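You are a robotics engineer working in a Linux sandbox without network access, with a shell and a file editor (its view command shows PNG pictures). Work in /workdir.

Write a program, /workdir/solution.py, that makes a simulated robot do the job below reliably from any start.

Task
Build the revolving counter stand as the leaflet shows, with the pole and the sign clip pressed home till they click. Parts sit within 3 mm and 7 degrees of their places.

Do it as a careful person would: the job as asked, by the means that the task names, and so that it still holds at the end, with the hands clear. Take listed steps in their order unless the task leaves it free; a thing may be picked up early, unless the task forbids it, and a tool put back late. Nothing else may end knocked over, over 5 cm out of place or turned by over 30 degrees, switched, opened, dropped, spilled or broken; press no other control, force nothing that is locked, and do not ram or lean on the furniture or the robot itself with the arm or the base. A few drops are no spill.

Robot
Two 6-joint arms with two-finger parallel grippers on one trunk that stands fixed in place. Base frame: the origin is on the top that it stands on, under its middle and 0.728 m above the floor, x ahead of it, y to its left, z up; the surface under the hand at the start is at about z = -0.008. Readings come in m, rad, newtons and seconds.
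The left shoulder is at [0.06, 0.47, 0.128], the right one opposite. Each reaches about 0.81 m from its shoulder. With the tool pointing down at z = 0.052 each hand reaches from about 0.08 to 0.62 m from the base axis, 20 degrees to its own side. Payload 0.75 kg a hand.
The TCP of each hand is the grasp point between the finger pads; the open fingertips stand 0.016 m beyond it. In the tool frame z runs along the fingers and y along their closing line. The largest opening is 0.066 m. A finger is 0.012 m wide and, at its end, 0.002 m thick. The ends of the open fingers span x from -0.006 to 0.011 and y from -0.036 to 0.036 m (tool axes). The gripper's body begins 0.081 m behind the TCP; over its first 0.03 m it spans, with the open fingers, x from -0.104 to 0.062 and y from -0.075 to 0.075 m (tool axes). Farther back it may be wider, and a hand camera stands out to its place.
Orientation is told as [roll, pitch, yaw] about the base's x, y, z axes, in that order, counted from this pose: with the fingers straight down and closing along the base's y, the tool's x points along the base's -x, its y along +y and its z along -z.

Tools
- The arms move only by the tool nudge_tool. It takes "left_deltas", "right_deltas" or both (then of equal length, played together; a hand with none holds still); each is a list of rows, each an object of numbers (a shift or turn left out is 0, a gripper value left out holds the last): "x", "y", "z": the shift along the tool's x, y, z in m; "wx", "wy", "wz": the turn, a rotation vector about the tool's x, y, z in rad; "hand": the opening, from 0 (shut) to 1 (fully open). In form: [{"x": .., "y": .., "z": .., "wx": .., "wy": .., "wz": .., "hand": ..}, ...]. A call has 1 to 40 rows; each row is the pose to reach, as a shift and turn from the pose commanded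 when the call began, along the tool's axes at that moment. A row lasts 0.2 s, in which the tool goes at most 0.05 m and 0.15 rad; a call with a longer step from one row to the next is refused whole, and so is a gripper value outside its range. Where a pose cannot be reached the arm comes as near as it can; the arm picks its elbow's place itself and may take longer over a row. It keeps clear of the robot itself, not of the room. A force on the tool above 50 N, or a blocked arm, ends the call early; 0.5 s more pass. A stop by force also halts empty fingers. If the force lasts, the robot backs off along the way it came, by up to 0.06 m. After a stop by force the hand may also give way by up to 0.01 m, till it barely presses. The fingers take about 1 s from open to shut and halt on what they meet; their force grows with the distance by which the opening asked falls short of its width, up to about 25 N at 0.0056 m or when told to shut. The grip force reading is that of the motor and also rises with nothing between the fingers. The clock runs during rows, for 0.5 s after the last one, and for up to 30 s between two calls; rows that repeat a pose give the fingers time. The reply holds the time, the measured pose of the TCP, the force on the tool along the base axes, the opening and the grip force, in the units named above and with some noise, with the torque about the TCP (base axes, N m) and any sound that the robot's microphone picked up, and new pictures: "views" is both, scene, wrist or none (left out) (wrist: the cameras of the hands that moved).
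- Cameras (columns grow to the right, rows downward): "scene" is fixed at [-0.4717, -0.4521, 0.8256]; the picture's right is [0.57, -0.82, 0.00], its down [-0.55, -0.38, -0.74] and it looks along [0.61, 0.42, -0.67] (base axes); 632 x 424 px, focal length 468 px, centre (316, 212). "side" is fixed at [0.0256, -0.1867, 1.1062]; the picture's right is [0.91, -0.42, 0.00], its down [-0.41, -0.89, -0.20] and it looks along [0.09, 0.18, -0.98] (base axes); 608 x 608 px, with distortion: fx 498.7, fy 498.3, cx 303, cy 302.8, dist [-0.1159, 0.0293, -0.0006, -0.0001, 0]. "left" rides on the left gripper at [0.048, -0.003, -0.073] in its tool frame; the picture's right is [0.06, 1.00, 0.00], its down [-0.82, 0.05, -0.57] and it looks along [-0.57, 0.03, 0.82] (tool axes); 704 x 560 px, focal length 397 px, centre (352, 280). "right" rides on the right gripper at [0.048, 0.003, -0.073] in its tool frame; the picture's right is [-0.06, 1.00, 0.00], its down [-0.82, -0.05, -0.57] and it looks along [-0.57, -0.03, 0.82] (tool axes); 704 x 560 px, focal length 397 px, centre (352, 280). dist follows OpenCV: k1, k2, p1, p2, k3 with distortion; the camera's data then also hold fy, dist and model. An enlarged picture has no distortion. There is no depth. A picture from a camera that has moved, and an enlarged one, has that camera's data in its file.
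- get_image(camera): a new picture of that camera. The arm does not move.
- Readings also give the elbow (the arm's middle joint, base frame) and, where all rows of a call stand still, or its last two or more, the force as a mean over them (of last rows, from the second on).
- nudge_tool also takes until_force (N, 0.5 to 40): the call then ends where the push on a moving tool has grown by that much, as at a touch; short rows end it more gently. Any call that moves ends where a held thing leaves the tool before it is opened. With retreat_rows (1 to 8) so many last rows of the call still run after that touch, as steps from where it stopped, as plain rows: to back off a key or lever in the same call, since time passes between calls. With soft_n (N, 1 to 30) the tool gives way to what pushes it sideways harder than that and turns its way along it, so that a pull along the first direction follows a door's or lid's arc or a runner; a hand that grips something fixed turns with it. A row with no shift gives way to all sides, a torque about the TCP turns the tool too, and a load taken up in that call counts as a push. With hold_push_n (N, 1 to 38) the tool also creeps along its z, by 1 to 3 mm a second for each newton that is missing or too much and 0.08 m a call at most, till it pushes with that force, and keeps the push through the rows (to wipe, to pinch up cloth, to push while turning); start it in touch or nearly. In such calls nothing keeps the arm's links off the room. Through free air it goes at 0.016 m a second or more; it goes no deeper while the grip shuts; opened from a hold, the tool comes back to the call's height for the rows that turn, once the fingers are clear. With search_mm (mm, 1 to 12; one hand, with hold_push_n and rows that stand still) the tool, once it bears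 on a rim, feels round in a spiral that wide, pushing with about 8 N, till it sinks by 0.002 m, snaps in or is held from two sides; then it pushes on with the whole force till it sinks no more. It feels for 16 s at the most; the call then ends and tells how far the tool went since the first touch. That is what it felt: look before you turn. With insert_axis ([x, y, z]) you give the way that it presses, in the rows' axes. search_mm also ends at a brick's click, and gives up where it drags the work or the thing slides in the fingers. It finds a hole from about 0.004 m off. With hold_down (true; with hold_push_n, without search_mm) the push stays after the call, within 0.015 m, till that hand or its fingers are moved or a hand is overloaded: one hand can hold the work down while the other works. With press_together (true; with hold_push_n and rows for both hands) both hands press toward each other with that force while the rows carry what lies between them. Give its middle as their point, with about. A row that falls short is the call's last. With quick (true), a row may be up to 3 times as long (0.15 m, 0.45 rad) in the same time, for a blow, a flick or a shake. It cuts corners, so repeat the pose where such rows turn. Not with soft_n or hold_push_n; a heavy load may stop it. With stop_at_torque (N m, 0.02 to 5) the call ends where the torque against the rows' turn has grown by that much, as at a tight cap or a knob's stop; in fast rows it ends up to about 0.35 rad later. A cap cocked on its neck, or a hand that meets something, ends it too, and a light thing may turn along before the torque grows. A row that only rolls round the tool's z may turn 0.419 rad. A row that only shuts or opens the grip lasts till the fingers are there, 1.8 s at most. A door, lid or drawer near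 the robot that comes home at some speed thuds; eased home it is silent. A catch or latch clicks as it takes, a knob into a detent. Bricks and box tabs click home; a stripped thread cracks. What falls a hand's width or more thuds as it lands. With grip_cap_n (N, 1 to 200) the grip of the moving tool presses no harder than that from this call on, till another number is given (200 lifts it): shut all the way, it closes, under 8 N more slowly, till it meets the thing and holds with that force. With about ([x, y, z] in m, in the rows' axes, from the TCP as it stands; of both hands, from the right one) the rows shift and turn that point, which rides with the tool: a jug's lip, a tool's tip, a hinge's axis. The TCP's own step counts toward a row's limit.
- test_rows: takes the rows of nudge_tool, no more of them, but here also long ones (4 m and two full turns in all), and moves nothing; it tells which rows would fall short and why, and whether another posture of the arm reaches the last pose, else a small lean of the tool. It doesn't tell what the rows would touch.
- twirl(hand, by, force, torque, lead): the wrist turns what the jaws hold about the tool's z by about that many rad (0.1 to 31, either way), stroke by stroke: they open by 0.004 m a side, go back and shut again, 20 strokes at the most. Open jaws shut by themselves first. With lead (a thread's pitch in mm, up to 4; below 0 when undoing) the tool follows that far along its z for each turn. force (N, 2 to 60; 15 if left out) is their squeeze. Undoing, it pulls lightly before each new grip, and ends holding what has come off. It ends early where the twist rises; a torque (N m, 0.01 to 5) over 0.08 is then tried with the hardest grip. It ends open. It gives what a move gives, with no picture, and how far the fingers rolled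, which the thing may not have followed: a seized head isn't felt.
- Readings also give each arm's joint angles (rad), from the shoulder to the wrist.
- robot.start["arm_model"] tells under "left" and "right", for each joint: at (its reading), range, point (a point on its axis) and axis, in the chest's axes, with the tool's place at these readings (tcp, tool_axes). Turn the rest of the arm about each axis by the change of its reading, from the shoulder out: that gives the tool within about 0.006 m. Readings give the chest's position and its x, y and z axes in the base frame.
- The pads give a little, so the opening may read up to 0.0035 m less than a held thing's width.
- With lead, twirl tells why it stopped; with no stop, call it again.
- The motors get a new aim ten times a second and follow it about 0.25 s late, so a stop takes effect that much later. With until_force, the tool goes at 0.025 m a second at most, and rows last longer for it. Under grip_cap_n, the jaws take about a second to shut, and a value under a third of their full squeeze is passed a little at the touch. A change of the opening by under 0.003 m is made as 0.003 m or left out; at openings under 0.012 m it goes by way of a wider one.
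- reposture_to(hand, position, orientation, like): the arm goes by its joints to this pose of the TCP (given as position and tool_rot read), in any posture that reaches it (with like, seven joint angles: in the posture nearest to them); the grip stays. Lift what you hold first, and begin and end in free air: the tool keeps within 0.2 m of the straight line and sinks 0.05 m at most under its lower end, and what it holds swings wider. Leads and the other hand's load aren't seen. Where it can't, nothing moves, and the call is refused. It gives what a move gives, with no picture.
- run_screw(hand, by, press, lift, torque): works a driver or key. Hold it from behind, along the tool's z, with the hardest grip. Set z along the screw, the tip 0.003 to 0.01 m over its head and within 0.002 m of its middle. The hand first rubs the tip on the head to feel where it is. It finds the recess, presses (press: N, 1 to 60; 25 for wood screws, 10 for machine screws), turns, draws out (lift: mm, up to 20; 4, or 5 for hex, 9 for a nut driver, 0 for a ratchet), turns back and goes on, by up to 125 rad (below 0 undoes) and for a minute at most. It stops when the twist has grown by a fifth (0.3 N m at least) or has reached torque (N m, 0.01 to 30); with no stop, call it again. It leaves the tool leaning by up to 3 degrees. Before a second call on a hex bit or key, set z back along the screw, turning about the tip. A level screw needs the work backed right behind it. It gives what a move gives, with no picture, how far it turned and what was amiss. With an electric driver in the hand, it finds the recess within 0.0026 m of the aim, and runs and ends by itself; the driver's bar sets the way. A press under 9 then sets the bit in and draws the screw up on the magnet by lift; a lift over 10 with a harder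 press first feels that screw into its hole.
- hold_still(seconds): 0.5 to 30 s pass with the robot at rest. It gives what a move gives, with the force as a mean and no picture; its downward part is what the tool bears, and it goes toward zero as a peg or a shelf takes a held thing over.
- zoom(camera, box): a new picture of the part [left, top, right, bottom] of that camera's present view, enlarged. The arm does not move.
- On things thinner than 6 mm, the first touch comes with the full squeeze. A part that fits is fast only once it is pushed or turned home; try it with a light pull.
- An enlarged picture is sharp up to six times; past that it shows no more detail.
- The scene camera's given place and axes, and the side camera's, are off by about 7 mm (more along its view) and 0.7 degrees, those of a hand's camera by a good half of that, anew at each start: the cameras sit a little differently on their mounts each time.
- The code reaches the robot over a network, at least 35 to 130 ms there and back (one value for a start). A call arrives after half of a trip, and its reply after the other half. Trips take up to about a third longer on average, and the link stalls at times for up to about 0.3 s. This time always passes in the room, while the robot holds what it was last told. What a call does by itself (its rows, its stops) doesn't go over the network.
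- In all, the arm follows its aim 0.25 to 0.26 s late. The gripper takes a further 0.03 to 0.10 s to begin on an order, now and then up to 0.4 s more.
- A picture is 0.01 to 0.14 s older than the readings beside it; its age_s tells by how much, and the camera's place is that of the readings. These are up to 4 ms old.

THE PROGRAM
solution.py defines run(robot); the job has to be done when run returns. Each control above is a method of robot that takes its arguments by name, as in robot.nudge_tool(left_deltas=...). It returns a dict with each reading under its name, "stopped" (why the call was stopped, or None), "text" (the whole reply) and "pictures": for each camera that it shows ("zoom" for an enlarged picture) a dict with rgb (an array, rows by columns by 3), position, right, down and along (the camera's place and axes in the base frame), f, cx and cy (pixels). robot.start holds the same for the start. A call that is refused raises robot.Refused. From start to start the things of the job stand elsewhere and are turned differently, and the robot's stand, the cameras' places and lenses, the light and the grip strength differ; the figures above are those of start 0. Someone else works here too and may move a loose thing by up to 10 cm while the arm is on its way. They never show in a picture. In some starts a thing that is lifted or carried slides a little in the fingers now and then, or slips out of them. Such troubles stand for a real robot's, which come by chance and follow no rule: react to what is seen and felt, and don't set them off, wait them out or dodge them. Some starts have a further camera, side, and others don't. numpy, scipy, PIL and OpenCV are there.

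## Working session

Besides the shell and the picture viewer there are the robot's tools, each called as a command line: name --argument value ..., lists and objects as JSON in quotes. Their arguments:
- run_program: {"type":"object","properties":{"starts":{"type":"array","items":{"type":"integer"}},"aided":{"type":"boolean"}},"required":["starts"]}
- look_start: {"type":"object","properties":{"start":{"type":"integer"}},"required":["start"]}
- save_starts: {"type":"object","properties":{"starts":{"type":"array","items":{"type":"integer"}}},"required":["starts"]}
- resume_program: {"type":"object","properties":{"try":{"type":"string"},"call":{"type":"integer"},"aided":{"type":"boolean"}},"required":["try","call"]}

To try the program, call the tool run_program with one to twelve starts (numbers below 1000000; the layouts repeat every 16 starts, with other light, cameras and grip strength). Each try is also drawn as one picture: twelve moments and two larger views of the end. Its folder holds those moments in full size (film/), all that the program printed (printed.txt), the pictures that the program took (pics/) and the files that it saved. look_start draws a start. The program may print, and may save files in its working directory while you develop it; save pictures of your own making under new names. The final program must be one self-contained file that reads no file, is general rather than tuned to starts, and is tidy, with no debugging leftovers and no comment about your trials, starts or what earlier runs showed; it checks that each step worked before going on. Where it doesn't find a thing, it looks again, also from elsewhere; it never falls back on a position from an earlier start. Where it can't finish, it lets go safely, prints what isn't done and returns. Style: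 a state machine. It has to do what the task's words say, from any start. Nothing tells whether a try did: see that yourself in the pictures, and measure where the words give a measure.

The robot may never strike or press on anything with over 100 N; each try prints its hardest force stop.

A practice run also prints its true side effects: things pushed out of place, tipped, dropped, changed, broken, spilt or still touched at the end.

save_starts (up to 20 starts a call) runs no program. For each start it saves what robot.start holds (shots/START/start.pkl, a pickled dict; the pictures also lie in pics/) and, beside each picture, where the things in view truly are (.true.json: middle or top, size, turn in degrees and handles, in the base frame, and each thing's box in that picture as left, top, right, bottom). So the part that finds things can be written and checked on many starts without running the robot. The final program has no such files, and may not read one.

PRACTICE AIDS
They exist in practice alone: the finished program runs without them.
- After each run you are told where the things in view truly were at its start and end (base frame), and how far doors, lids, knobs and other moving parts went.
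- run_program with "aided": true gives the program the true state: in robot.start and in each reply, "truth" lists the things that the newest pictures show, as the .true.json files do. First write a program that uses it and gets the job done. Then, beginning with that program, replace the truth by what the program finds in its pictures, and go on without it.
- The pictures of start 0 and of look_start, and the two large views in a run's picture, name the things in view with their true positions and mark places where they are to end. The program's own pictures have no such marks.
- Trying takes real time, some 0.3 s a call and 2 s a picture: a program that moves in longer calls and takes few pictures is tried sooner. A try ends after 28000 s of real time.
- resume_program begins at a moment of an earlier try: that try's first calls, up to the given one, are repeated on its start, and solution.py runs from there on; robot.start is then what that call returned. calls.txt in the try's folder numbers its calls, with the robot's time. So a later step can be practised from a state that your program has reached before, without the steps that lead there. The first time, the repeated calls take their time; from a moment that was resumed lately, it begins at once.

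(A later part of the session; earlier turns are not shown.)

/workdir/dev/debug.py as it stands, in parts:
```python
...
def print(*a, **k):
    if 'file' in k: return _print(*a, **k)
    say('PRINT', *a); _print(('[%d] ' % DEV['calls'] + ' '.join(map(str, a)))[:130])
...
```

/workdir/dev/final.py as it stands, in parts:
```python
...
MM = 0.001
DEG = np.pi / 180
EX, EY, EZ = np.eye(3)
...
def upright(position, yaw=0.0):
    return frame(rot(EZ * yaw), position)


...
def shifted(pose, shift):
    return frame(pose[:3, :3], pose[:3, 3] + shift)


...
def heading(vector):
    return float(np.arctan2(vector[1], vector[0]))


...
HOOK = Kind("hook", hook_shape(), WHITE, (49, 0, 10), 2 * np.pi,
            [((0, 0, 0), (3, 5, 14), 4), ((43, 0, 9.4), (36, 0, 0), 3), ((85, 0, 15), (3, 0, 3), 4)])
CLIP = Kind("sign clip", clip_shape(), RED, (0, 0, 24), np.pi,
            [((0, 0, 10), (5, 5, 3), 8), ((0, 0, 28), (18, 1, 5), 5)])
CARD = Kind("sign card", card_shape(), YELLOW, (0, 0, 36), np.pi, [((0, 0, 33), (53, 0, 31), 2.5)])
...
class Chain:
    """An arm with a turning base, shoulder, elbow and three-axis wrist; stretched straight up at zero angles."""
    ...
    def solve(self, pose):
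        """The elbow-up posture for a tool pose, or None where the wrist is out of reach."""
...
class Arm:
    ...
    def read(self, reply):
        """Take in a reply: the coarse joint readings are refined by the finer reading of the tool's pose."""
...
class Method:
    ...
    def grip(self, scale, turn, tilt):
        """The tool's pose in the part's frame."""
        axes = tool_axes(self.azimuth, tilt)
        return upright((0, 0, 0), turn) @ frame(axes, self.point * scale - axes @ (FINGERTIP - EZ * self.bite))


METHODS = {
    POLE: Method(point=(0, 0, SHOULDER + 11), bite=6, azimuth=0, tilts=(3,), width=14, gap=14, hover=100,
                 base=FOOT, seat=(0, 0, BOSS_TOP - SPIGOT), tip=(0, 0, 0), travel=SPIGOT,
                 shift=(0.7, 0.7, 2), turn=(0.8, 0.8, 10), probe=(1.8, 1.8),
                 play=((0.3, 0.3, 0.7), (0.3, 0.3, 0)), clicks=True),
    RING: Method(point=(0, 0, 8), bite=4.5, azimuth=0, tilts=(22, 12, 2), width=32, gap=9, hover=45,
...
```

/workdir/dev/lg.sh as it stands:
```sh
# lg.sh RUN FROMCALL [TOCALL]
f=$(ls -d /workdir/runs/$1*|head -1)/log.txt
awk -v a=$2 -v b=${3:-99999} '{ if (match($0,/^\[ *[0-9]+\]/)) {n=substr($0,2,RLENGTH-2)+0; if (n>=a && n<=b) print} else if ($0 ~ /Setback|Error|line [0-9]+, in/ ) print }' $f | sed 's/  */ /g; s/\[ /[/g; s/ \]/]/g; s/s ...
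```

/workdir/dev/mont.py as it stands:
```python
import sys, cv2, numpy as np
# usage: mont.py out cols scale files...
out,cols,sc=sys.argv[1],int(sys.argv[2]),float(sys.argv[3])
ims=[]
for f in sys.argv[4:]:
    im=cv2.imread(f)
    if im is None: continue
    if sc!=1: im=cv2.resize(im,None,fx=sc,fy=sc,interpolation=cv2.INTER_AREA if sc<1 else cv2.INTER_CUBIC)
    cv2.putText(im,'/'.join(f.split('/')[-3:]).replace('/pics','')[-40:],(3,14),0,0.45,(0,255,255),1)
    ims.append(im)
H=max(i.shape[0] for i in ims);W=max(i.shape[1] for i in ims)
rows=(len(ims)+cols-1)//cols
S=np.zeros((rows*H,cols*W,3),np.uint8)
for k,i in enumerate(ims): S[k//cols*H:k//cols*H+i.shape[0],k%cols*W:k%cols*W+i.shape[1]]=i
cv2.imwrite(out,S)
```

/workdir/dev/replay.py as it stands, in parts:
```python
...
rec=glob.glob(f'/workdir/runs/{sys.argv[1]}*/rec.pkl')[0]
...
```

View /tmp/m.png

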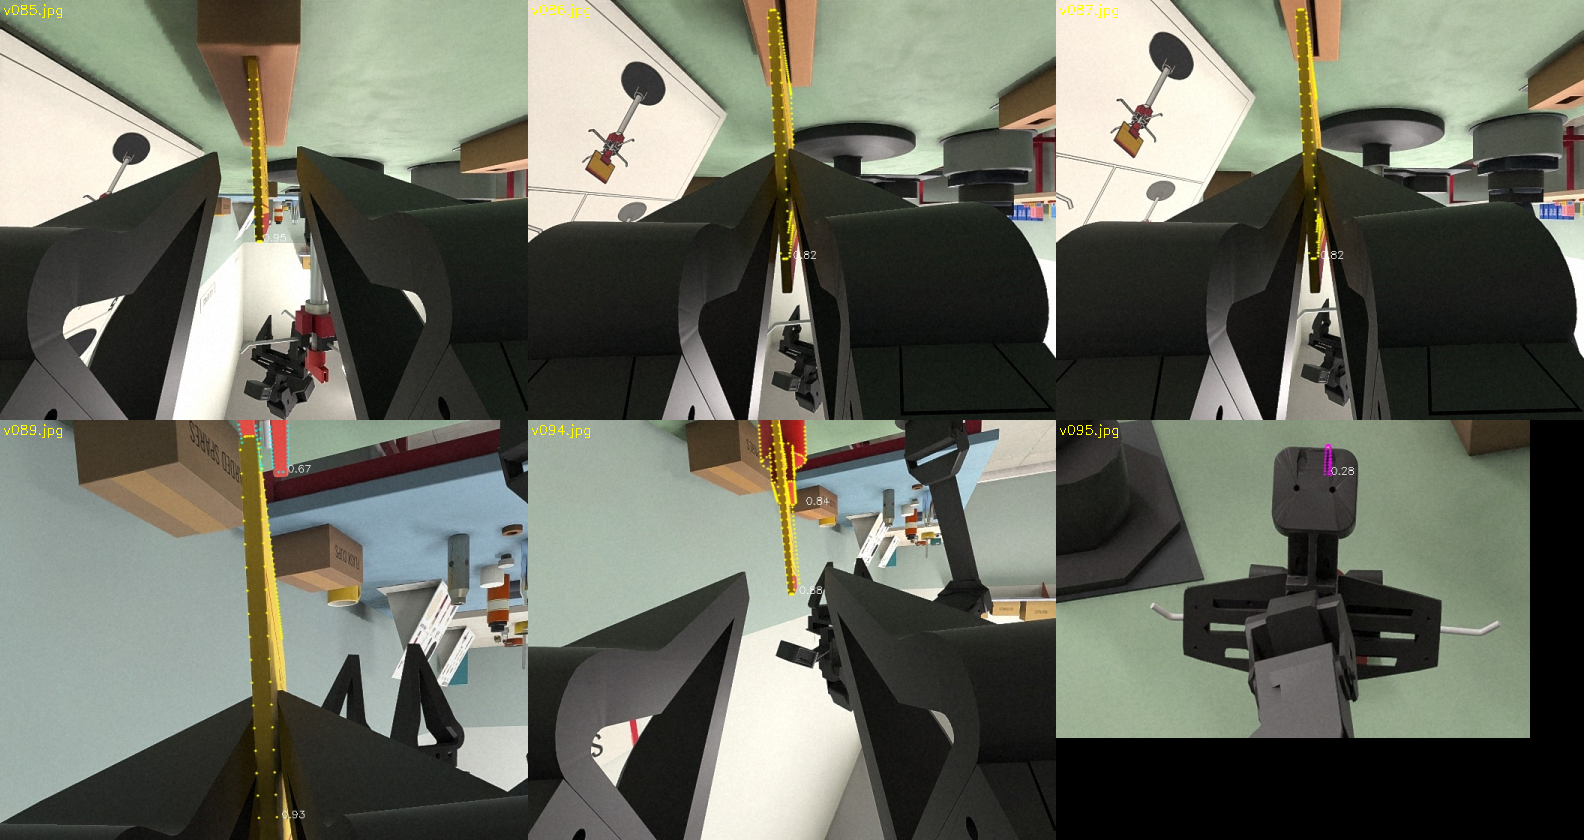

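```bash
cd /workdir/dev; bash lg.sh 019_start7 0 40 | grep -i "clip" ; bash lg.sh 019_start7 266 284; bash lg.sh 019_start7 326 | grep -v offsets; bash lg.sh 019_start1 305 318;  bash lg.sh 019_start1 342 | grep -v offsets
```

```text
[11] v005 r sign clip 0.82 n 198 sur 1.6 moved [-1.4 -0.7 -0.4] [0. -0.1 16.1] off [14. -2.6 -3.4] s 0.9507
[13] v006 r sign clip 0.77 n 213 sur 3.4 moved [3.9 0.7 0.8] [-0.1 -0.1 -0.1] off [20.6 -4.6 -2.7] s 0.9455
[15] v007 r sign clip 0.75 n 192 sur 1.6 moved [1.2 -0. -0.5] [0. -0. 0.2] off [21.3 -7.3 -1.8] s 0.9440
[20] v009 l sign clip 0.71 n 149 sur 3.5 moved [2. -1.9 2.7] [0.3 0.2 0.7] off [-5. 9.4 -1.2] s 0.9409
[22] v010 l sign clip 0.80 n 191 sur 1.2 moved [0.5 -0.1 0.9] [-0. -0. -0.2] off [-3.9 6.3 -1.] s 0.9375
[24] v011 l sign clip 0.83 n 196 sur 1.0 moved [0.5 0.2 -0.1] [-0. 0. 0.] off [-1.7 6.2 -0.7] s 0.9415
[26] v012 l sign clip 0.68 n 182 sur 0.9 moved [-0. -0.2 0.6] [0. 0. 0.1] off [-2.2 6.4 -0.5] s 0.9422
[266] fingers 30.9 -> 31.0
[267] glide miss [0. 0.4 -2.2] [0.1 0.1 -0.1] F [-0.2 -1.6 -9.4]
[267] == check hook
[268] v080 r hub 0.79 n 125 sur 1.1 moved [-0.6 0.9 0.4] [-0.2 0.1 -0.1] off [0.6 4.7 -1.5] s 0.9384
[268] v080 r hook 0.73 n 69 sur 1.4 moved [0.4 -0.2 -0.6] [-0.3 -1. 0.] off [1.3 4.7 0.2] s 0.9383
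[268] shares [0.73, 0.72, 0.66, 0.72, 0.71, 0.57, 0.57]
[269] == approach sign clip
[271] v081 l sign clip NOT SEEN 0.79 n 211/211
[271] PRINT Setback: the sign clip is not where it was
[271] == recover sign clip
[271] == find sign clip
[274] v082 r sign card 0.85 n 153 sur 1.9 moved [1.5 -0.1 0.5] [0.3 -0. -0.2] off [3.4 6.8 1.7] s 0.9386
[274] v082 r sign clip 0.72 n 194 sur 1.5 moved [0.3 0. 0.5] [-3.3 0. 13.6] off [-1.2 6.9 -0.2] s 0.9383
[275] == approach sign clip
[277] v083 l sign clip NOT SEEN 0.82 n 211/211
[277] PRINT Setback: the sign clip is not where it was
[277] == recover sign clip
[277] == find sign clip
[280] v084 r sign card 0.83 n 154 sur 1.5 moved [1.1 -0.2 0.2] [0.2 -0. -0.] off [3.5 6.8 1.9] s 0.9385
[280] v084 r sign clip 0.72 n 197 sur 1.5 moved [0.6 -1.6 0.5] [-3.2 -0. 13.1] off [-1.2 6.7 -0.3] s 0.9382
[281] == approach sign clip
[283] v085 l sign clip NOT SEEN 0.79 n 210/210
[283] PRINT Setback: the sign clip is not where it was
[283] == recover sign clip
[283] == find sign clip
[326] PRINT Not fitted: sign clip, sign card
[326] scale 0.9371 +- 0.0013 table -9.0
[326] foot [182.1 83.1 -8.8] yaw 0.0 tilt [0.2 -0.] off [-1.9 6.1 -1.4]
[326] hook [191. 101.4 203.8] yaw 70.7 tilt [0.5 2.] off [0.1 3.8 -2.1]
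[326] hook [178.3 63.1 204.5] yaw -108.8 tilt [-0. -0.4] off [1.5 4.6 -0.3]
[326] hook [165.5 88.7 204.2] yaw 160.9 tilt [-2.2 1.8] off [1. 4.8 -2.2]
[326] hook [203.9 75.6 203.6] yaw -18.5 tilt [0.1 -1.] off [0.5 4.9 -1.2]
[326] sign card [217.4 -267.9 0.4] yaw 87.5 tilt [-5. -0.8] off [2.8 6.7 3.1]
[326] bearing ring [184.5 82.1 169.] yaw 30.0 tilt [1.2 -0.1] off [0.6 4.1 -1.4]
[326] sign clip [331.5 -31.1 -9.1] yaw 72.2 tilt [-0.1 0.] off [-2.5 6.9 -0.6]
[326] pole's block [253.5 237.2 -7.1] yaw -3.6 tilt [-0.2 0.1] off [69.2 160.5 -13.3]
[326] hub [184.6 81.9 180.] yaw -18.9 tilt [0.1 0.6] off [0.7 4. -1.9]
[326] pole [182.1 83. 9.5] yaw -30.0 tilt [0.8 -0.4] off [-0.2 5.2 -1.4]
[326] leaflet off [1.8 -3.1] dyaw 0.2 dwidth -17.8
[326] real 581 s, cpu 83 s
[305] fingers 31.4 -> 31.4
[306] glide miss [-2.4 -0.4 0.8] [0. -0.1 0.2] F [0.2 1.9 -6.7]
[306] == check hook
[307] v085 r hub 0.82 n 124 sur 1.4 moved [-1. 0.2 0.5] [-0.8 -0.1 -1.4] off [-0.1 2.2 -3.7] s 0.9639
[307] v085 r hook 0.85 n 64 sur 2.7 moved [0.4 -0.6 -1.3] [0.2 -1.1 -0.2] off [-0.4 2.4 -1.3] s 0.9638
[307] shares [0.8, 0.85]
[307] == approach sign clip
[309] v086 r sign clip 0.86 n 185 sur 1.5 moved [0.8 2.6 0.4] [-0.1 0.1 -0.1] off [-2.3 1.8 -2.1] s 0.9639
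[309] == grasp sign clip
[310] glide miss [1.2 1.4 1.2] [0.4 -0.1 0.1] F [-0.2 0.7 6.2]
[311] v087 r sign clip 0.83 n 182 sur 2.7 moved [0.3 0.7 0.9] [-0. 0.2 0.1] off [-2.5 2.3 -2.1] s 0.9641
[312] glide miss [0.3 -0.6 1.3] [0.1 0.2 0.2] F [0.5 -11.5 2.9]
[314] settle 2 from [0.3 -0.6 1.3] to [-0.1 1. 0.1] [0.4 0.3 0.2]
[315] fingers 0.0 -> 9.6
[315] == lift sign clip
[316] glide miss [-1. -0.1 1.] [0.1 0.2 -0.2] F [0.2 1.2 -10.]
[317] v088 r sign clip 0.88 n 165 sur 0.7 moved [0.2 0.1 0.3] [-0.2 0.1 -0.] off [-1.7 2.4 -1.5] s 0.9640
[317] == carry sign clip
[317] PRINT Setback: the place of the sign clip is out of reach
[317] == recover sign clip
[318] v089 r sign clip 0.88 n 166 sur 0.2 moved [0. 0. -0.] [-0. 0. -0.] off [-1.7 2.5 -1.5] s 0.9640
[318] == lift sign clip
[318] == carry sign clip
[318] PRINT Setback: the place of the sign clip is out of reach
[318] == recover sign clip
 File "solution.py", line 2075, in run
 File "solution.py", line 1947, in run
 File "solution.py", line 1500, in run
 File "solution.py", line 2035, in g
 File "solution.py", line 1938, in give_up
 File "solution.py", line 2035, in g
 File "solution.py", line 1880, in release
 File "solution.py", line 759, in lineage
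AttributeError: 'NoneType' object has no attribute 'kind'
[342] fingers 28.6 -> 28.5
[342] Traceback (most recent call last):
 File "solution.py", line 2075, in run
 File "solution.py", line 1947, in run
 File "solution.py", line 1500, in run
 File "solution.py", line 2035, in g
 File "solution.py", line 1938, in give_up
 File "solution.py", line 2035, in g
 File "solution.py", line 1880, in release
 File "solution.py", line 759, in lineage
AttributeError: 'NoneType' object has no attribute 'kind'
[342] PRINT AttributeError: 'NoneType' object has no attribute 'kind'
[342] scale 0.9640 +- 0.0014 table -9.8
[342] foot [154.7 89.3 -9.6] yaw 0.0 tilt [0.2 0.] off [-1.3 3.3 -1.5]
[342] hook [176.8 83.6 208.7] yaw -13.7 tilt [0.8 -0.3] off [-0.5 1. -2.3]
[342] hook [152.3 67.8 210.] yaw -102.9 tilt [-0.3 -0.5] off [0.2 2. -0.9]
[342] hook [136.1 92.4 209.1] yaw 168.1 tilt [-0.9 0.2] off [0.2 -0.1 -2.]
[342] hook [160.8 108.4 209.2] yaw 76.9 tilt [-0.2 2.2] off [0.1 1.2 -2.7]
[342] sign clip [114.5 -86.7 -10.1] yaw 81.8 tilt [0.1 0.] off [-1.5 -0.7 -2.1]
[342] bearing ring [156.2 88.1 172.6] yaw 30.0 tilt [0.2 -0.4] off [0.2 1. -2.6]
[342] sign card [259.5 -259.7 -5.1] yaw 96.0 tilt [0. 0.] off [2.5 -9.7 -2.4]
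[342] pole's block [206. 257.4 -8.2] yaw 7.1 tilt [-0.1 0.] off [49.7 171.5 -13.9]
[342] hub [156.4 87.9 184.5] yaw 77.2 tilt [0.2 0.3] off [0.4 1. -3.]
[342] pole [154.8 89.3 8.] yaw -15.0 tilt [0.5 -0.4] off [-0.1 2.4 -2.5]
[342] leaflet off [3.5 -15.8] dyaw 0.5 dwidth -34.6
[342] real 501 s, cpu 46 s
```

```bash
cd /workdir/dev; cat replay.py; ls; python3 - <<'E'
import pickle,numpy as np
np.set_printoptions(precision=3,suppress=True)
exec(open('final.py').read())
start,log,_=pickle.load(open('/workdir/runs/019_start1/rec.pkl','rb'))
c=Chain(start,'right'); print(c.shoulder,c.upper,c.forearm,c.hand,c.low,c.high)
E
```

```text
"""replay.py RUN : feed recorded replies to the current solution.py (pictures and moves in recorded order)"""
import sys,os,pickle,cv2,glob
rec=glob.glob(f'/workdir/runs/{sys.argv[1]}*/rec.pkl')[0]
start,log,_=pickle.load(open(rec,'rb'))
out='/workdir/dev/rp/'+sys.argv[1]; os.makedirs(out,exist_ok=True); os.chdir(out)
for f in glob.glob('*.jpg'): os.remove(f)
class Fake:
    Refused=ValueError
    def __init__(s): s.start=start; s.i=0
    def __getattr__(s,name):
        def call(**kw):
            if s.i>=min(len(log),int(os.environ.get("N",99999))): raise EOFError('end of record')
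            n,k,r=log[s.i]; s.i+=1
            assert (n in('zoom','get_image'))==(name in('zoom','get_image')),(s.i,n,name)
            r=dict(r); P={a:{**p,'rgb':cv2.imdecode(p['rgb'],1)} for a,p in r['pictures'].items()}
            if P: p=list(P.values())[0]; P={'zoom':p,'left':p,'right':p}
            r['pictures']=P; return r
        return call
g={}; exec(compile(open('/workdir/solution.py').read(),'solution.py','exec'),g); g['DEV']['replay']=True; g['run'](Fake())
__pycache__
a1.py
a2.py
a3.py
a4.py
a5.py
a6.py
base0.py
build.py
c1.py
c2.py
cal2_tail.py
cal_left.pkl
debug.py
dims.py
e1.py
e2.py
e3.py
e4.py
e5.py
f1.py
f2.py
f3.py
f4.py
f5.py
final.py
g1.py
g2.py
g3.py
h1.py
h2.py
h3.py
kin.py
lg.sh
m.png
m2.png
mont.py
rall.sh
replay.py
rp
scan.py
sheet.py
sheet_scene.png
sheet_side.png
sm.py
src
src_ctx4_0
t1.py
[ 0.06  -0.47   0.128] [ 0.059 -0.     0.3  ] 0.2999594139212837 0.19972135589365503 [-3.054 -1.815  0.035 -3.054 -1.833 -3.054] [3.054 1.222 3.107 3.054 2.199 3.054]
```

```bash
cd /workdir/dev; cat > k1.py <<'E'
import pickle,numpy as np
np.set_printoptions(precision=2,suppress=True,linewidth=200)
exec(open('final.py').read())
start,log,_=pickle.load(open('/workdir/runs/019_start1/rec.pkl','rb'))
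c=Chain(start,'right')
def slack(p):
    q=c.solve(p); return (-1,0) if q is None else (c.slack(q),q[2])
for kind,z0 in ((HOOK,18+182),(CLIP,18),(CARD,18+234)):
  m=METHODS[kind]
  for foot in ((0.13,0.137),(0.2,0.137),(0.16,0.09),(0.15,0.0),(0.22,0.2)):
   for s in (1.07,):
    base=np.array([*foot,-0.005+z0*MM*s]); f=heading(c.shoulder-base)
    for tilt in (16,24,32,40,48,55,65):
        row=[]
        for d in (-45,-30,-15,0,15,30,45):
            yaw=f+d*DEG+(0 if kind is HOOK else np.pi)
            t=upright(base,yaw)@upright(m.seat*s)@m.grip(s,0,tilt*DEG)
            row.append(min(slack(t)[0],slack(shifted(t,EZ*(m.travel*s+0.03)))[0]))
        print(kind.name,foot,tilt,np.array(row))
E
python3 k1.py | awk '{print}' | sed 's/-1\.  /  -  /g' | head -120
```

```text
hook (0.13, 0.137) 16 [-1 -1 -1 -1 -1 -1 -1]
hook (0.13, 0.137) 24 [-1 -1 -1 -1 -1 -1 -1]
hook (0.13, 0.137) 32 [  -     -   -0.02  0.06 -0.02   -     -  ]
hook (0.13, 0.137) 40 [  -    0.17  0.35  0.4   0.35  0.17   -  ]
hook (0.13, 0.137) 48 [0.1  0.42 0.58 0.49 0.58 0.42 0.1 ]
hook (0.13, 0.137) 55 [0.3  0.59 0.41 0.28 0.41 0.59 0.3 ]
hook (0.13, 0.137) 65 [ 0.51  0.57  0.22 -0.02  0.22  0.57  0.51]
hook (0.2, 0.137) 16 [-1 -1 -1 -1 -1 -1 -1]
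hook (0.2, 0.137) 24 [-1 -1 -1 -1 -1 -1 -1]
hook (0.2, 0.137) 32 [  -     -     -   -0.14   -     -     -  ]
hook (0.2, 0.137) 40 [  -    0.02  0.25  0.31  0.25  0.02   -  ]
hook (0.2, 0.137) 48 [-0.09  0.33  0.51  0.51  0.51  0.33 -0.09]
hook (0.2, 0.137) 55 [0.19 0.52 0.42 0.3  0.42 0.52 0.19]
hook (0.2, 0.137) 65 [ 0.43  0.57  0.23 -0.    0.23  0.57  0.43]
hook (0.16, 0.09) 16 [-1 -1 -1 -1 -1 -1 -1]
hook (0.16, 0.09) 24 [  -   -0.12  0.08  0.13  0.08 -0.12   -  ]
hook (0.16, 0.09) 32 [-0.02  0.27  0.4   0.44  0.4   0.27 -0.02]
hook (0.16, 0.09) 40 [0.27 0.5  0.62 0.66 0.62 0.5  0.27]
hook (0.16, 0.09) 48 [0.46 0.68 0.53 0.44 0.53 0.68 0.46]
hook (0.16, 0.09) 55 [0.59 0.64 0.37 0.24 0.37 0.64 0.59]
hook (0.16, 0.09) 65 [ 0.75  0.57  0.21 -0.06  0.21  0.57  0.75]
hook (0.15, 0.0) 16 [0.37 0.47 0.52 0.54 0.52 0.47 0.37]
hook (0.15, 0.0) 24 [0.53 0.64 0.7  0.72 0.7  0.64 0.53]
hook (0.15, 0.0) 32 [0.67 0.79 0.85 0.8  0.85 0.79 0.67]
hook (0.15, 0.0) 40 [0.8  0.83 0.67 0.6  0.67 0.83 0.8 ]
hook (0.15, 0.0) 48 [0.92 0.72 0.49 0.39 0.49 0.72 0.92]
hook (0.15, 0.0) 55 [0.94 0.65 0.36 0.2  0.36 0.65 0.94]
hook (0.15, 0.0) 65 [ 0.93  0.61  0.24 -0.08  0.24  0.61  0.93]
hook (0.22, 0.2) 16 [-1 -1 -1 -1 -1 -1 -1]
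hook (0.22, 0.2) 24 [-1 -1 -1 -1 -1 -1 -1]
hook (0.22, 0.2) 32 [-1 -1 -1 -1 -1 -1 -1]
hook (0.22, 0.2) 40 [-1 -1 -1 -1 -1 -1 -1]
hook (0.22, 0.2) 48 [  -     -     -   -0.05   -     -     -  ]
hook (0.22, 0.2) 55 [  -   -0.25  0.2   0.29  0.2  -0.25   -  ]
hook (0.22, 0.2) 65 [  -    0.26  0.29  0.11  0.29  0.26   -  ]
sign clip (0.13, 0.137) 16 [-1 -1 -1 -1 -1 -1 -1]
sign clip (0.13, 0.137) 24 [-1 -1 -1 -1 -1 -1 -1]
sign clip (0.13, 0.137) 32 [-1 -1 -1 -1 -1 -1 -1]
sign clip (0.13, 0.137) 40 [-1 -1 -1 -1 -1 -1 -1]
sign clip (0.13, 0.137) 48 [  -   -0.11  0.16  0.23  0.16 -0.11   -  ]
sign clip (0.13, 0.137) 55 [  -    0.24  0.42  0.47  0.42  0.24   -  ]
sign clip (0.13, 0.137) 65 [0.2  0.51 0.32 0.17 0.32 0.51 0.2 ]
sign clip (0.2, 0.137) 16 [-1 -1 -1 -1 -1 -1 -1]
sign clip (0.2, 0.137) 24 [-1 -1 -1 -1 -1 -1 -1]
sign clip (0.2, 0.137) 32 [-1 -1 -1 -1 -1 -1 -1]
sign clip (0.2, 0.137) 40 [-1 -1 -1 -1 -1 -1 -1]
sign clip (0.2, 0.137) 48 [  -     -    0.02  0.11  0.02   -     -  ]
sign clip (0.2, 0.137) 55 [  -    0.12  0.33  0.39  0.33  0.12   -  ]
sign clip (0.2, 0.137) 65 [0.07 0.43 0.34 0.18 0.34 0.43 0.07]
sign clip (0.16, 0.09) 16 [-1 -1 -1 -1 -1 -1 -1]
sign clip (0.16, 0.09) 24 [-1 -1 -1 -1 -1 -1 -1]
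sign clip (0.16, 0.09) 32 [-1 -1 -1 -1 -1 -1 -1]
sign clip (0.16, 0.09) 40 [  -    0.04  0.22  0.27  0.22  0.04   -  ]
sign clip (0.16, 0.09) 48 [0.06 0.35 0.49 0.53 0.49 0.35 0.06]
sign clip (0.16, 0.09) 55 [0.3  0.54 0.51 0.41 0.51 0.54 0.3 ]
sign clip (0.16, 0.09) 65 [0.52 0.61 0.29 0.12 0.29 0.61 0.52]
sign clip (0.15, 0.0) 16 [  -   -0.1  -0.    0.02 -0.   -0.1    -  ]
sign clip (0.15, 0.0) 24 [0.12 0.26 0.33 0.35 0.33 0.26 0.12]
sign clip (0.15, 0.0) 32 [0.35 0.48 0.56 0.58 0.56 0.48 0.35]
sign clip (0.15, 0.0) 40 [0.53 0.67 0.75 0.77 0.75 0.67 0.53]
sign clip (0.15, 0.0) 48 [0.69 0.82 0.63 0.55 0.63 0.82 0.69]
sign clip (0.15, 0.0) 55 [0.81 0.72 0.47 0.36 0.47 0.72 0.81]
sign clip (0.15, 0.0) 65 [0.94 0.63 0.29 0.08 0.29 0.63 0.94]
sign clip (0.22, 0.2) 16 [-1 -1 -1 -1 -1 -1 -1]
sign clip (0.22, 0.2) 24 [-1 -1 -1 -1 -1 -1 -1]
sign clip (0.22, 0.2) 32 [-1 -1 -1 -1 -1 -1 -1]
sign clip (0.22, 0.2) 40 [-1 -1 -1 -1 -1 -1 -1]
sign clip (0.22, 0.2) 48 [-1 -1 -1 -1 -1 -1 -1]
sign clip (0.22, 0.2) 55 [-1 -1 -1 -1 -1 -1 -1]
sign clip (0.22, 0.2) 65 [  -     -    0.05  0.16  0.05   -     -  ]
sign card (0.13, 0.137) 16 [-1 -1 -1 -1 -1 -1 -1]
sign card (0.13, 0.137) 24 [-1 -1 -1 -1 -1 -1 -1]
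sign card (0.13, 0.137) 32 [-1 -1 -1 -1 -1 -1 -1]
sign card (0.13, 0.137) 40 [  -     -   -0.13  0.   -0.13   -     -  ]
sign card (0.13, 0.137) 48 [  -    0.03  0.29  0.36  0.29  0.03   -  ]
sign card (0.13, 0.137) 55 [  -    0.31  0.51  0.52  0.51  0.31   -  ]
sign card (0.13, 0.137) 65 [0.2  0.56 0.39 0.22 0.39 0.56 0.2 ]
sign card (0.2, 0.137) 16 [-1 -1 -1 -1 -1 -1 -1]
sign card (0.2, 0.137) 24 [-1 -1 -1 -1 -1 -1 -1]
sign card (0.2, 0.137) 32 [-1 -1 -1 -1 -1 -1 -1]
sign card (0.2, 0.137) 40 [  -     -     -   -0.25   -     -     -  ]
sign card (0.2, 0.137) 48 [  -   -0.18  0.2   0.28  0.2  -0.18   -  ]
sign card (0.2, 0.137) 55 [  -    0.21  0.44  0.5   0.44  0.21   -  ]
sign card (0.2, 0.137) 65 [0.07 0.49 0.39 0.23 0.39 0.49 0.07]
sign card (0.16, 0.09) 16 [-1 -1 -1 -1 -1 -1 -1]
sign card (0.16, 0.09) 24 [-1 -1 -1 -1 -1 -1 -1]
sign card (0.16, 0.09) 32 [  -     -   -0.06  0.03 -0.06   -     -  ]
sign card (0.16, 0.09) 40 [  -    0.12  0.32  0.38  0.32  0.12   -  ]
sign card (0.16, 0.09) 48 [0.04 0.39 0.56 0.61 0.56 0.39 0.04]
sign card (0.16, 0.09) 55 [0.27 0.57 0.59 0.48 0.59 0.57 0.27]
sign card (0.16, 0.09) 65 [0.5  0.7  0.37 0.19 0.37 0.7  0.5 ]
sign card (0.15, 0.0) 16 [  -   -0.    0.12  0.16  0.12 -0.     -  ]
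sign card (0.15, 0.0) 24 [0.09 0.29 0.39 0.42 0.39 0.29 0.09]
sign card (0.15, 0.0) 32 [0.31 0.49 0.59 0.62 0.59 0.49 0.31]
sign card (0.15, 0.0) 40 [0.49 0.67 0.77 0.8  0.77 0.67 0.49]
sign card (0.15, 0.0) 48 [0.64 0.82 0.73 0.65 0.73 0.82 0.64]
sign card (0.15, 0.0) 55 [0.76 0.84 0.59 0.46 0.59 0.84 0.76]
sign card (0.15, 0.0) 65 [0.86 0.76 0.41 0.19 0.41 0.76 0.86]
sign card (0.22, 0.2) 16 [-1 -1 -1 -1 -1 -1 -1]
sign card (0.22, 0.2) 24 [-1 -1 -1 -1 -1 -1 -1]
sign card (0.22, 0.2) 32 [-1 -1 -1 -1 -1 -1 -1]
sign card (0.22, 0.2) 40 [-1 -1 -1 -1 -1 -1 -1]
sign card (0.22, 0.2) 48 [-1 -1 -1 -1 -1 -1 -1]
sign card (0.22, 0.2) 55 [  -     -     -   -0.12   -     -     -  ]
sign card (0.22, 0.2) 65 [  -   -0.22  0.26  0.33  0.26 -0.22   -  ]
```

```bash
cd /workdir/dev; bash lg.sh 019_start3 101 108; bash lg.sh 019_start4 290 296; bash lg.sh 019_start1 76 104 | grep -v shares
```

```text
[101] v029 l hub 0.89 n 234 sur 1.7 moved [1.2 1.3 -0.1] [-0.1 0.1 0.2] off [-3.7 -0.3 1.5] s 0.9935
[101] == grasp hub
[102] glide miss [-1.1 0.2 -0.1] [-0. 0.3 -0.1] F [1.8 0.8 8.1]
[103] v030 l hub 0.85 n 183 sur 1.7 moved [0.6 0. 0.3] [-0.1 0. -0.1] off [-3.8 0.1 1.2] s 0.9943
[104] SHORT ["left hand out of reach, approached as far as the arm can: row 3 (row 3: the arm would meet the robot's body; short by 0.008 m and 0.0 rad)"]
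[105] PRINT Setback: the left arm was short of its aim
[105] == recover hub
[106] fingers 36.7 -> 36.3
[107] glide miss [-0.7 -0.2 0.3] [-0.2 -0.1 -0.2] F [0.5 -2.3 -12.4]
[107] == approach hub
[291] v083 r sign card 0.77 n 44 sur 2.8 moved [3.7 -3.9 0.7] [1.4 0.6 -2.3] off [-5.1 4.8 -0.8] s 1.0216
[291] shares [0.77, 0.77, 0.88]
[291] == grasp sign card
[292] SHORT ["right hand out of reach, approached as far as the arm can: row 4 (row 4: the arm would meet the robot's body; short by 0.005 m and 0.0 rad)"]
[293] PRINT Setback: the right arm was short of its aim
[293] == recover sign card
[294] fingers 26.6 -> 26.4
[295] glide miss [-0.2 -0.3 1.2] [0.2 -0.2 0.] F [-0.7 2.9 -11.7]
[295] == approach sign card
[76] nudge to [0.3 0.6 -2.4] [-0.2 0.1 0.4] h 71.8 F [3. -3. 3.]
[77] nudge to [0.3 0.6 -2.6] [-0.2 0.2 0.4] h 70.4 F [2. -6. 7.]
[78] nudge to [0.3 0.1 -2.3] [-0.2 -0.4 0.8] h 68.7 F [2. -7. 6.]
[79] nudge to [-0.1 -0.2 -2.8] [-0.4 -0.2 1.2] h 67.5 F [2. -8. 5.]
[79] == lower bearing ring
[80] glide miss [0.2 -0.8 -3.5] [0.2 0.1 0.3] F [4.1 -14.9 5.4]
[81] glide miss [0.3 0.3 -0.4] [0. -0.2 -0.1] F [0.4 1.2 4.3]
[82] glide miss [0.3 0.1 -3.4] [-0. -0.1 -0.2] F [1.5 -6. 5.9]
[83] glide miss [0.5 0.4 -0.3] [-0. -0. 0.2] F [-0.3 1. 4.7]
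[84] nudge to [-0.5 0. -1.1] [-0.2 0. 0.2] h 16.3 F [1. -8. 5.]
[85] nudge to [-0.3 0.2 -1.9] [-0. -0.2 -0.1] h 14.2 F [1. -7. 5.]
[86] nudge to [0.1 0.1 -2.5] [-0. -0.1 0.3] h 12.7 F [1. -7. 5.]
[87] nudge to [0.1 0.3 -4.] [-0. -0.1 0.5] h 12.7 F [1. -7. 5.]
[88] nudge to [0.1 0.7 -3.5] [0.1 0. 0.8] h 12.2 F [1. -6. 5.]
[89] v026 l bearing ring 0.84 n 59 sur 0.3 moved [0. -0. 0.] [0. 0. -0.] off [0.1 -2.7 -3.1] s 0.9698
[89] PRINT Setback: the bearing ring is stuck on its way
[89] == recover bearing ring
[90] v027 l bearing ring 0.82 n 59 sur 0.2 moved [0. -0. 0.] [0. 0. -0.] off [0.1 -2.8 -3.1] s 0.9698
[90] == lift bearing ring
[91] glide miss [0.4 -0.3 -1.1] [-0.1 -0.1 0.] F [-1.9 11.9 -9.4]
[92] v028 l bearing ring 0.87 n 73 sur 0.1 moved [-0. 0. -0.] [0. -0. -0.] off [0.7 -2.4 -3.3] s 0.9698
[92] == carry bearing ring
[94] v029 l bearing ring 0.89 n 74 sur 0.1 moved [-0. -0. -0.] [0. 0. -0.] off [0.5 -2.4 -3.5] s 0.9698
[95] v030 l pole 0.78 n 102 sur 0.5 moved [0.4 0.2 0.2] [-0. 0.1 0.] off [0.1 -1.8 -1.8] s 0.9698
[95] v030 l bearing ring 0.91 n 74 sur 0.1 moved [0. -0. -0.] [0. 0. -0.] off [0.4 -2.4 -3.2] s 0.9698
[96] glide miss [1.1 -0.2 -2.5] [0.1 -0.1 -0.1] F [2.9 -13.5 7.3]
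[96] == enter bearing ring
[97] v031 l pole 0.78 n 86 sur 0.4 moved [0.1 -0.2 0.] [0. 0. -0.] off [0.1 -1.8 -1.8] s 0.9698
[97] v031 l bearing ring 0.88 n 74 sur 0.1 moved [-0. -0. -0.] [0. -0. -0.] off [0.3 -2.5 -2.1] s 0.9698
[98] settle 1 from [1. -0.3 -7.6] to [0.6 -0.5 -1.8] [-0. 0.1 -0.1]
[99] nudge to [1.7 0.4 -2.4] [0.1 0.1 0.1] h 80.7 F [2. -6. 7.]
[100] nudge to [1.4 0.2 0.7] [-0. -0.2 -0.5] h 76.0 F [1. -9. 6.]
[101] nudge to [0.2 -0.1 -0.8] [-0.1 -0.1 -0.6] h 72.9 F [1. -7. 6.]
[102] nudge to [0.2 -0. -0.5] [-0.2 -0.1 -0.2] h 69.3 F [1. -7. 6.]
[103] nudge to [0.4 0.1 -1.8] [-0.2 -0.1 0.] h 67.1 F [2. -6. 6.]
[103] == lower bearing ring
[104] glide miss [0.3 0.3 -2.4] [0. 0. 0.1] F [2.6 -13.2 6.]
 File "solution.py", line 2075, in run
 File "solution.py", line 1947, in run
 File "solution.py", line 1500, in run
 File "solution.py", line 2035, in g
 File "solution.py", line 1938, in give_up
 File "solution.py", line 2035, in g
 File "solution.py", line 1880, in release
 File "solution.py", line 759, in lineage
AttributeError: 'NoneType' object has no attribute 'kind'
```

```bash
cd /workdir/dev; bash lg.sh 019_start7 100 132 | grep -v shares;  bash lg.sh 019_start1 272 285 | grep -v shares
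```

```text
[100] v032 l hub 0.88 n 61 sur 2.7 moved [6.3 -2.2 5.7] [3.8 8.8 1.7] off [-0. 0.9 -3.7] s 0.9397
[101] v033 l pole 0.80 n 33 sur 1.9 moved [-2.3 -0.6 0.5] [0. -0.2 0.] off [-0. 5.1 -4.2] s 0.9398
[101] v033 l hub 0.91 n 63 sur 1.2 moved [0.2 -0. -0.1] [0.4 0.2 0.1] off [0.6 1.7 -4.1] s 0.9398
[102] glide miss [-2.6 -2. 1.8] [-0.6 0.6 -0.3] F [9.3 -4.7 3.1]
[102] == enter hub
[103] v034 l pole 0.71 n 58 sur 3.9 moved [-7.5 -1.1 17.5] [-0.1 0.6 0.6] off [-2.7 -0.9 -11.3] s 0.9395
[103] v034 l hub 0.95 n 61 sur 0.7 moved [-0. 0.1 0.1] [0. 0. -0.] off [-0.5 1.8 -2.7] s 0.9395
[106] settle 3 from [-9.3 -22.8 -2.9] to [-0.7 -0.3 1.1] [-0.3 -0.2 1.6]
[107] nudge to [-0.4 0.1 -1.7] [-0.3 -0.1 1.8] h 63.5 F [-0. 2. 6.]
[108] nudge to [0.2 -0.3 -0.6] [-0.6 -0.3 1.9] h 60.1 F [1. 3. 8.]
[109] nudge to [0. -0.6 -0.3] [-0.5 -0.2 2.] h 56.3 F [0. 3. 10.]
[110] nudge to [-0.3 -0.7 -0.7] [-0.5 -0.2 2.1] h 53.0 F [0. 4. 8.]
[110] == lower hub
[111] glide miss [0.3 -0.4 -3.4] [0.4 0.2 -0.1] F [11.1 -2.4 4.8]
[112] glide miss [0.2 -0.3 0.] [0.1 -0. 0.1] F [1.6 4.1 9.3]
[113] glide miss [-1.8 -0.6 -3.4] [0.5 -0.3 -0.6] F [3.4 4. 10.]
[114] nudge to [0.2 0.2 -3.7] [0.4 -0.2 -0.3] h 17.8 F [-0. 12. 5.]
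[115] nudge to [0.2 -0.2 -3.9] [0.4 -0.2 -0.2] h 17.6 F [-7. 12. 3.]
[116] v035 l hub 0.94 n 61 sur 0.7 moved [-0.1 0. 0.2] [-0. -0. -0.] off [-1. 1.9 -3.8] s 0.9395
[116] PRINT Setback: the hub is stuck on its way
[116] == recover hub
[117] v036 l hub 0.95 n 60 sur 0.5 moved [-0. 0. 0.1] [0. -0. -0.] off [-0.9 1.8 -3.8] s 0.9395
[117] == lift hub
[118] glide miss [1.6 0.1 0.7] [-0.2 -0.2 -0.] F [1.9 -1.6 -8.7]
[119] v037 l hub 0.92 n 61 sur 0.4 moved [-0. 0. 0.1] [-0. -0. -0.] off [-0.5 1.6 -3.3] s 0.9395
[119] == carry hub
[121] v038 l hub 0.92 n 61 sur 0.4 moved [-0. 0. 0.1] [-0. -0. -0.] off [0.2 1.1 -3.5] s 0.9395
[122] v039 l pole 0.92 n 36 sur 3.1 moved [6.8 2.2 -15.3] [0.1 -0.5 -0.2] off [-1.1 0.3 -2.4] s 0.9395
[122] v039 l hub 0.93 n 61 sur 0.2 moved [0. 0. -0.] [-0. 0. -0.] off [0.2 1.1 -3.6] s 0.9395
[123] glide miss [1.2 0. 1.5] [-0.5 -0.5 0.2] F [6.9 -11.8 2.9]
[123] == enter hub
[124] v040 l pole 0.84 n 51 sur 2.0 moved [1.1 -0.6 -3.7] [0. 0.2 -0.1] off [-1.1 3.8 -2.1] s 0.9395
[124] v040 l hub 0.94 n 61 sur 0.2 moved [0. 0. -0.] [-0. 0. -0.] off [-0.2 2.3 -3.5] s 0.9395
[126] settle 2 from [1.7 2.9 -2.9] to [-0.2 0.1 0.1] [-0.1 -0. 0.1]
[127] nudge to [0.3 0.4 0.9] [-0.3 -0.2 0.2] h 61.9 F [0. 0. 5.]
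[128] nudge to [0.9 0.1 1.] [-0.5 -0.4 0.1] h 56.8 F [7. -3. 5.]
[129] nudge to [1. 0. -1.7] [-0.2 -0.2 -0.] h 54.6 F [6. -4. 5.]
[130] nudge to [0.1 -0.4 0.8] [-0.6 -0.2 0.] h 49.7 F [-1. -3. 6.]
[130] == lower hub
[131] glide miss [1.2 0.2 2.2] [-0.1 -0.2 0.1] F [2.9 0.5 6.5]
[132] glide miss [0.1 -0.1 2.2] [-0.4 -0.2 -0.1] F [0.1 -0.6 5.6]
[273] v075 r hook 0.91 n 75 sur 1.1 moved [0. -0. 0.1] [0.1 0.5 -0.] off [-0.4 2.5 -1.9] s 0.9642
[274] v076 r hub 0.83 n 111 sur 2.3 moved [-0.3 0.5 0.7] [1.1 0.2 3.6] off [-1.5 1.9 -3.6] s 0.9642
[274] v076 r hook 0.88 n 75 sur 0.4 moved [0.1 0. -0.1] [0. 0. 0.] off [-0.1 2.4 -1.7] s 0.9642
[275] glide miss [0.1 0.8 0.] [0.5 0.1 -0.1] F [3.9 21. 8.2]
[275] == enter hook
[276] v077 r hub 0.91 n 112 sur 1.4 moved [-0.7 0.1 0.1] [0.1 -0.1 0.2] off [-1.4 2.5 -3.6] s 0.9641
[276] v077 r hook 0.88 n 76 sur 0.6 moved [0.1 -0. -0.1] [0. 0.1 -0.] off [-0.7 2.4 -1.4] s 0.9641
[278] settle 2 from [0.1 1.7 -4.8] to [-0.2 -0.2 -1.4] [0.2 0.2 -0.2]
[279] nudge to [-0.6 0.7 1.1] [0.5 0.2 0.2] h 16.4 F [2. 10. 5.]
[280] nudge to [-0.4 0.4 2.1] [0.5 -0.2 0.7] h 10.3 F [2. 11. 6.]
[281] nudge to [-0.1 0.5 -1.7] [0.5 -0.2 0.7] h 8.0 F [1. 5. 6.]
[281] == lower hook
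[282] nudge to [-0. 0.3 -3.8] [0.5 -0.1 0.5] h 7.8 F [1. 4. 6.]
[283] nudge to [-0. 0.3 -4.] [0.5 -0.1 0.5] h 7.8 F [2. 5. 5.]
[284] v078 r hook 0.82 n 65 sur 0.4 moved [0. 0. -0.] [-0. 0.1 0.] off [-1.1 2.7 -1.6] s 0.9641
[284] PRINT Setback: the hook is stuck on its way
[284] == recover hook
[285] v079 r hook 0.82 n 66 sur 0.4 moved [0. 0. -0.] [-0. 0.1 0.] off [-1.1 2.7 -1.5] s 0.9641
[285] == lift hook
 File "solution.py", line 2075, in run
 File "solution.py", line 1947, in run
 File "solution.py", line 1500, in run
 File "solution.py", line 2035, in g
 File "solution.py", line 1938, in give_up
 File "solution.py", line 2035, in g
 File "solution.py", line 1880, in release
 File "solution.py", line 759, in lineage
AttributeError: 'NoneType' object has no attribute 'kind'
```

```bash
cd /workdir/runs/019_start7; bash /workdir/dev/lg.sh 019_start7 90 102; python3 /workdir/dev/mont.py /tmp/m.png 3 0.75 v031.jpg v032.jpg v033.jpg v034.jpg v035.jpg v040.jpg
```

```text
[90] v028 l pole 0.76 n 109 sur 0.7 moved [-0.9 0.6 0.1] [-0. -0. 0.] off [-1.9 2.3 -1.9] s 0.9397
[90] v028 l bearing ring 0.77 n 73 sur 0.9 moved [0.5 0.1 -0.5] [0.4 0. -0.2] off [-2.6 2.5 -1.7] s 0.9397
[90] shares [0.77, 0.77, 0.78, 0.78, 0.77, 0.3, 0.3, 0.29, 0.14, 0.08, 0.15, 0.19, 0.18, 0.24, 0.27, 0.27, 0.24, 0.23, 0.21, 0.15, 0.16, 0.17]
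[90] == approach hub
[92] v029 l hub 0.86 n 235 sur 0.8 moved [-0.1 0.8 -0.2] [-0.1 -0.1 -0.1] off [-3.3 2.7 -0.5] s 0.9396
[92] == grasp hub
[93] glide miss [-1.1 -0.8 1.1] [0.1 0. -0.] F [2.3 0.2 7.5]
[94] v030 l hub 0.82 n 181 sur 0.9 moved [0.2 0.3 0.2] [-0. 0. -0.1] off [-3.2 2.7 -0.9] s 0.9399
[95] glide miss [-0.3 0. 0.4] [0.2 0. 0.] F [3.2 -0.1 7.9]
[95] settle 0 from [-0.3 0. 0.4] to [-0.3 0. 0.4] [0.2 0. 0.]
[96] fingers 0.0 -> 19.2
[96] == lift hub
[97] glide miss [-0.9 0. 0.2] [-0. 0.2 0.1] F [0.5 0. -11.3]
[98] v031 l hub 0.81 n 132 sur 1.7 moved [-0.2 0.1 0.4] [0.1 0.8 -0.3] off [-2.8 2.5 -0.5] s 0.9397
[98] == carry hub
[100] v032 l hub 0.88 n 61 sur 2.7 moved [6.3 -2.2 5.7] [3.8 8.8 1.7] off [-0. 0.9 -3.7] s 0.9397
[100] shares [0.21, 0.19, 0.41, 0.77, 0.34, 0.77, 0.29, 0.88]
[101] v033 l pole 0.80 n 33 sur 1.9 moved [-2.3 -0.6 0.5] [0. -0.2 0.] off [-0. 5.1 -4.2] s 0.9398
[101] v033 l hub 0.91 n 63 sur 1.2 moved [0.2 -0. -0.1] [0.4 0.2 0.1] off [0.6 1.7 -4.1] s 0.9398
[102] glide miss [-2.6 -2. 1.8] [-0.6 0.6 -0.3] F [9.3 -4.7 3.1]
[102] == enter hub
```

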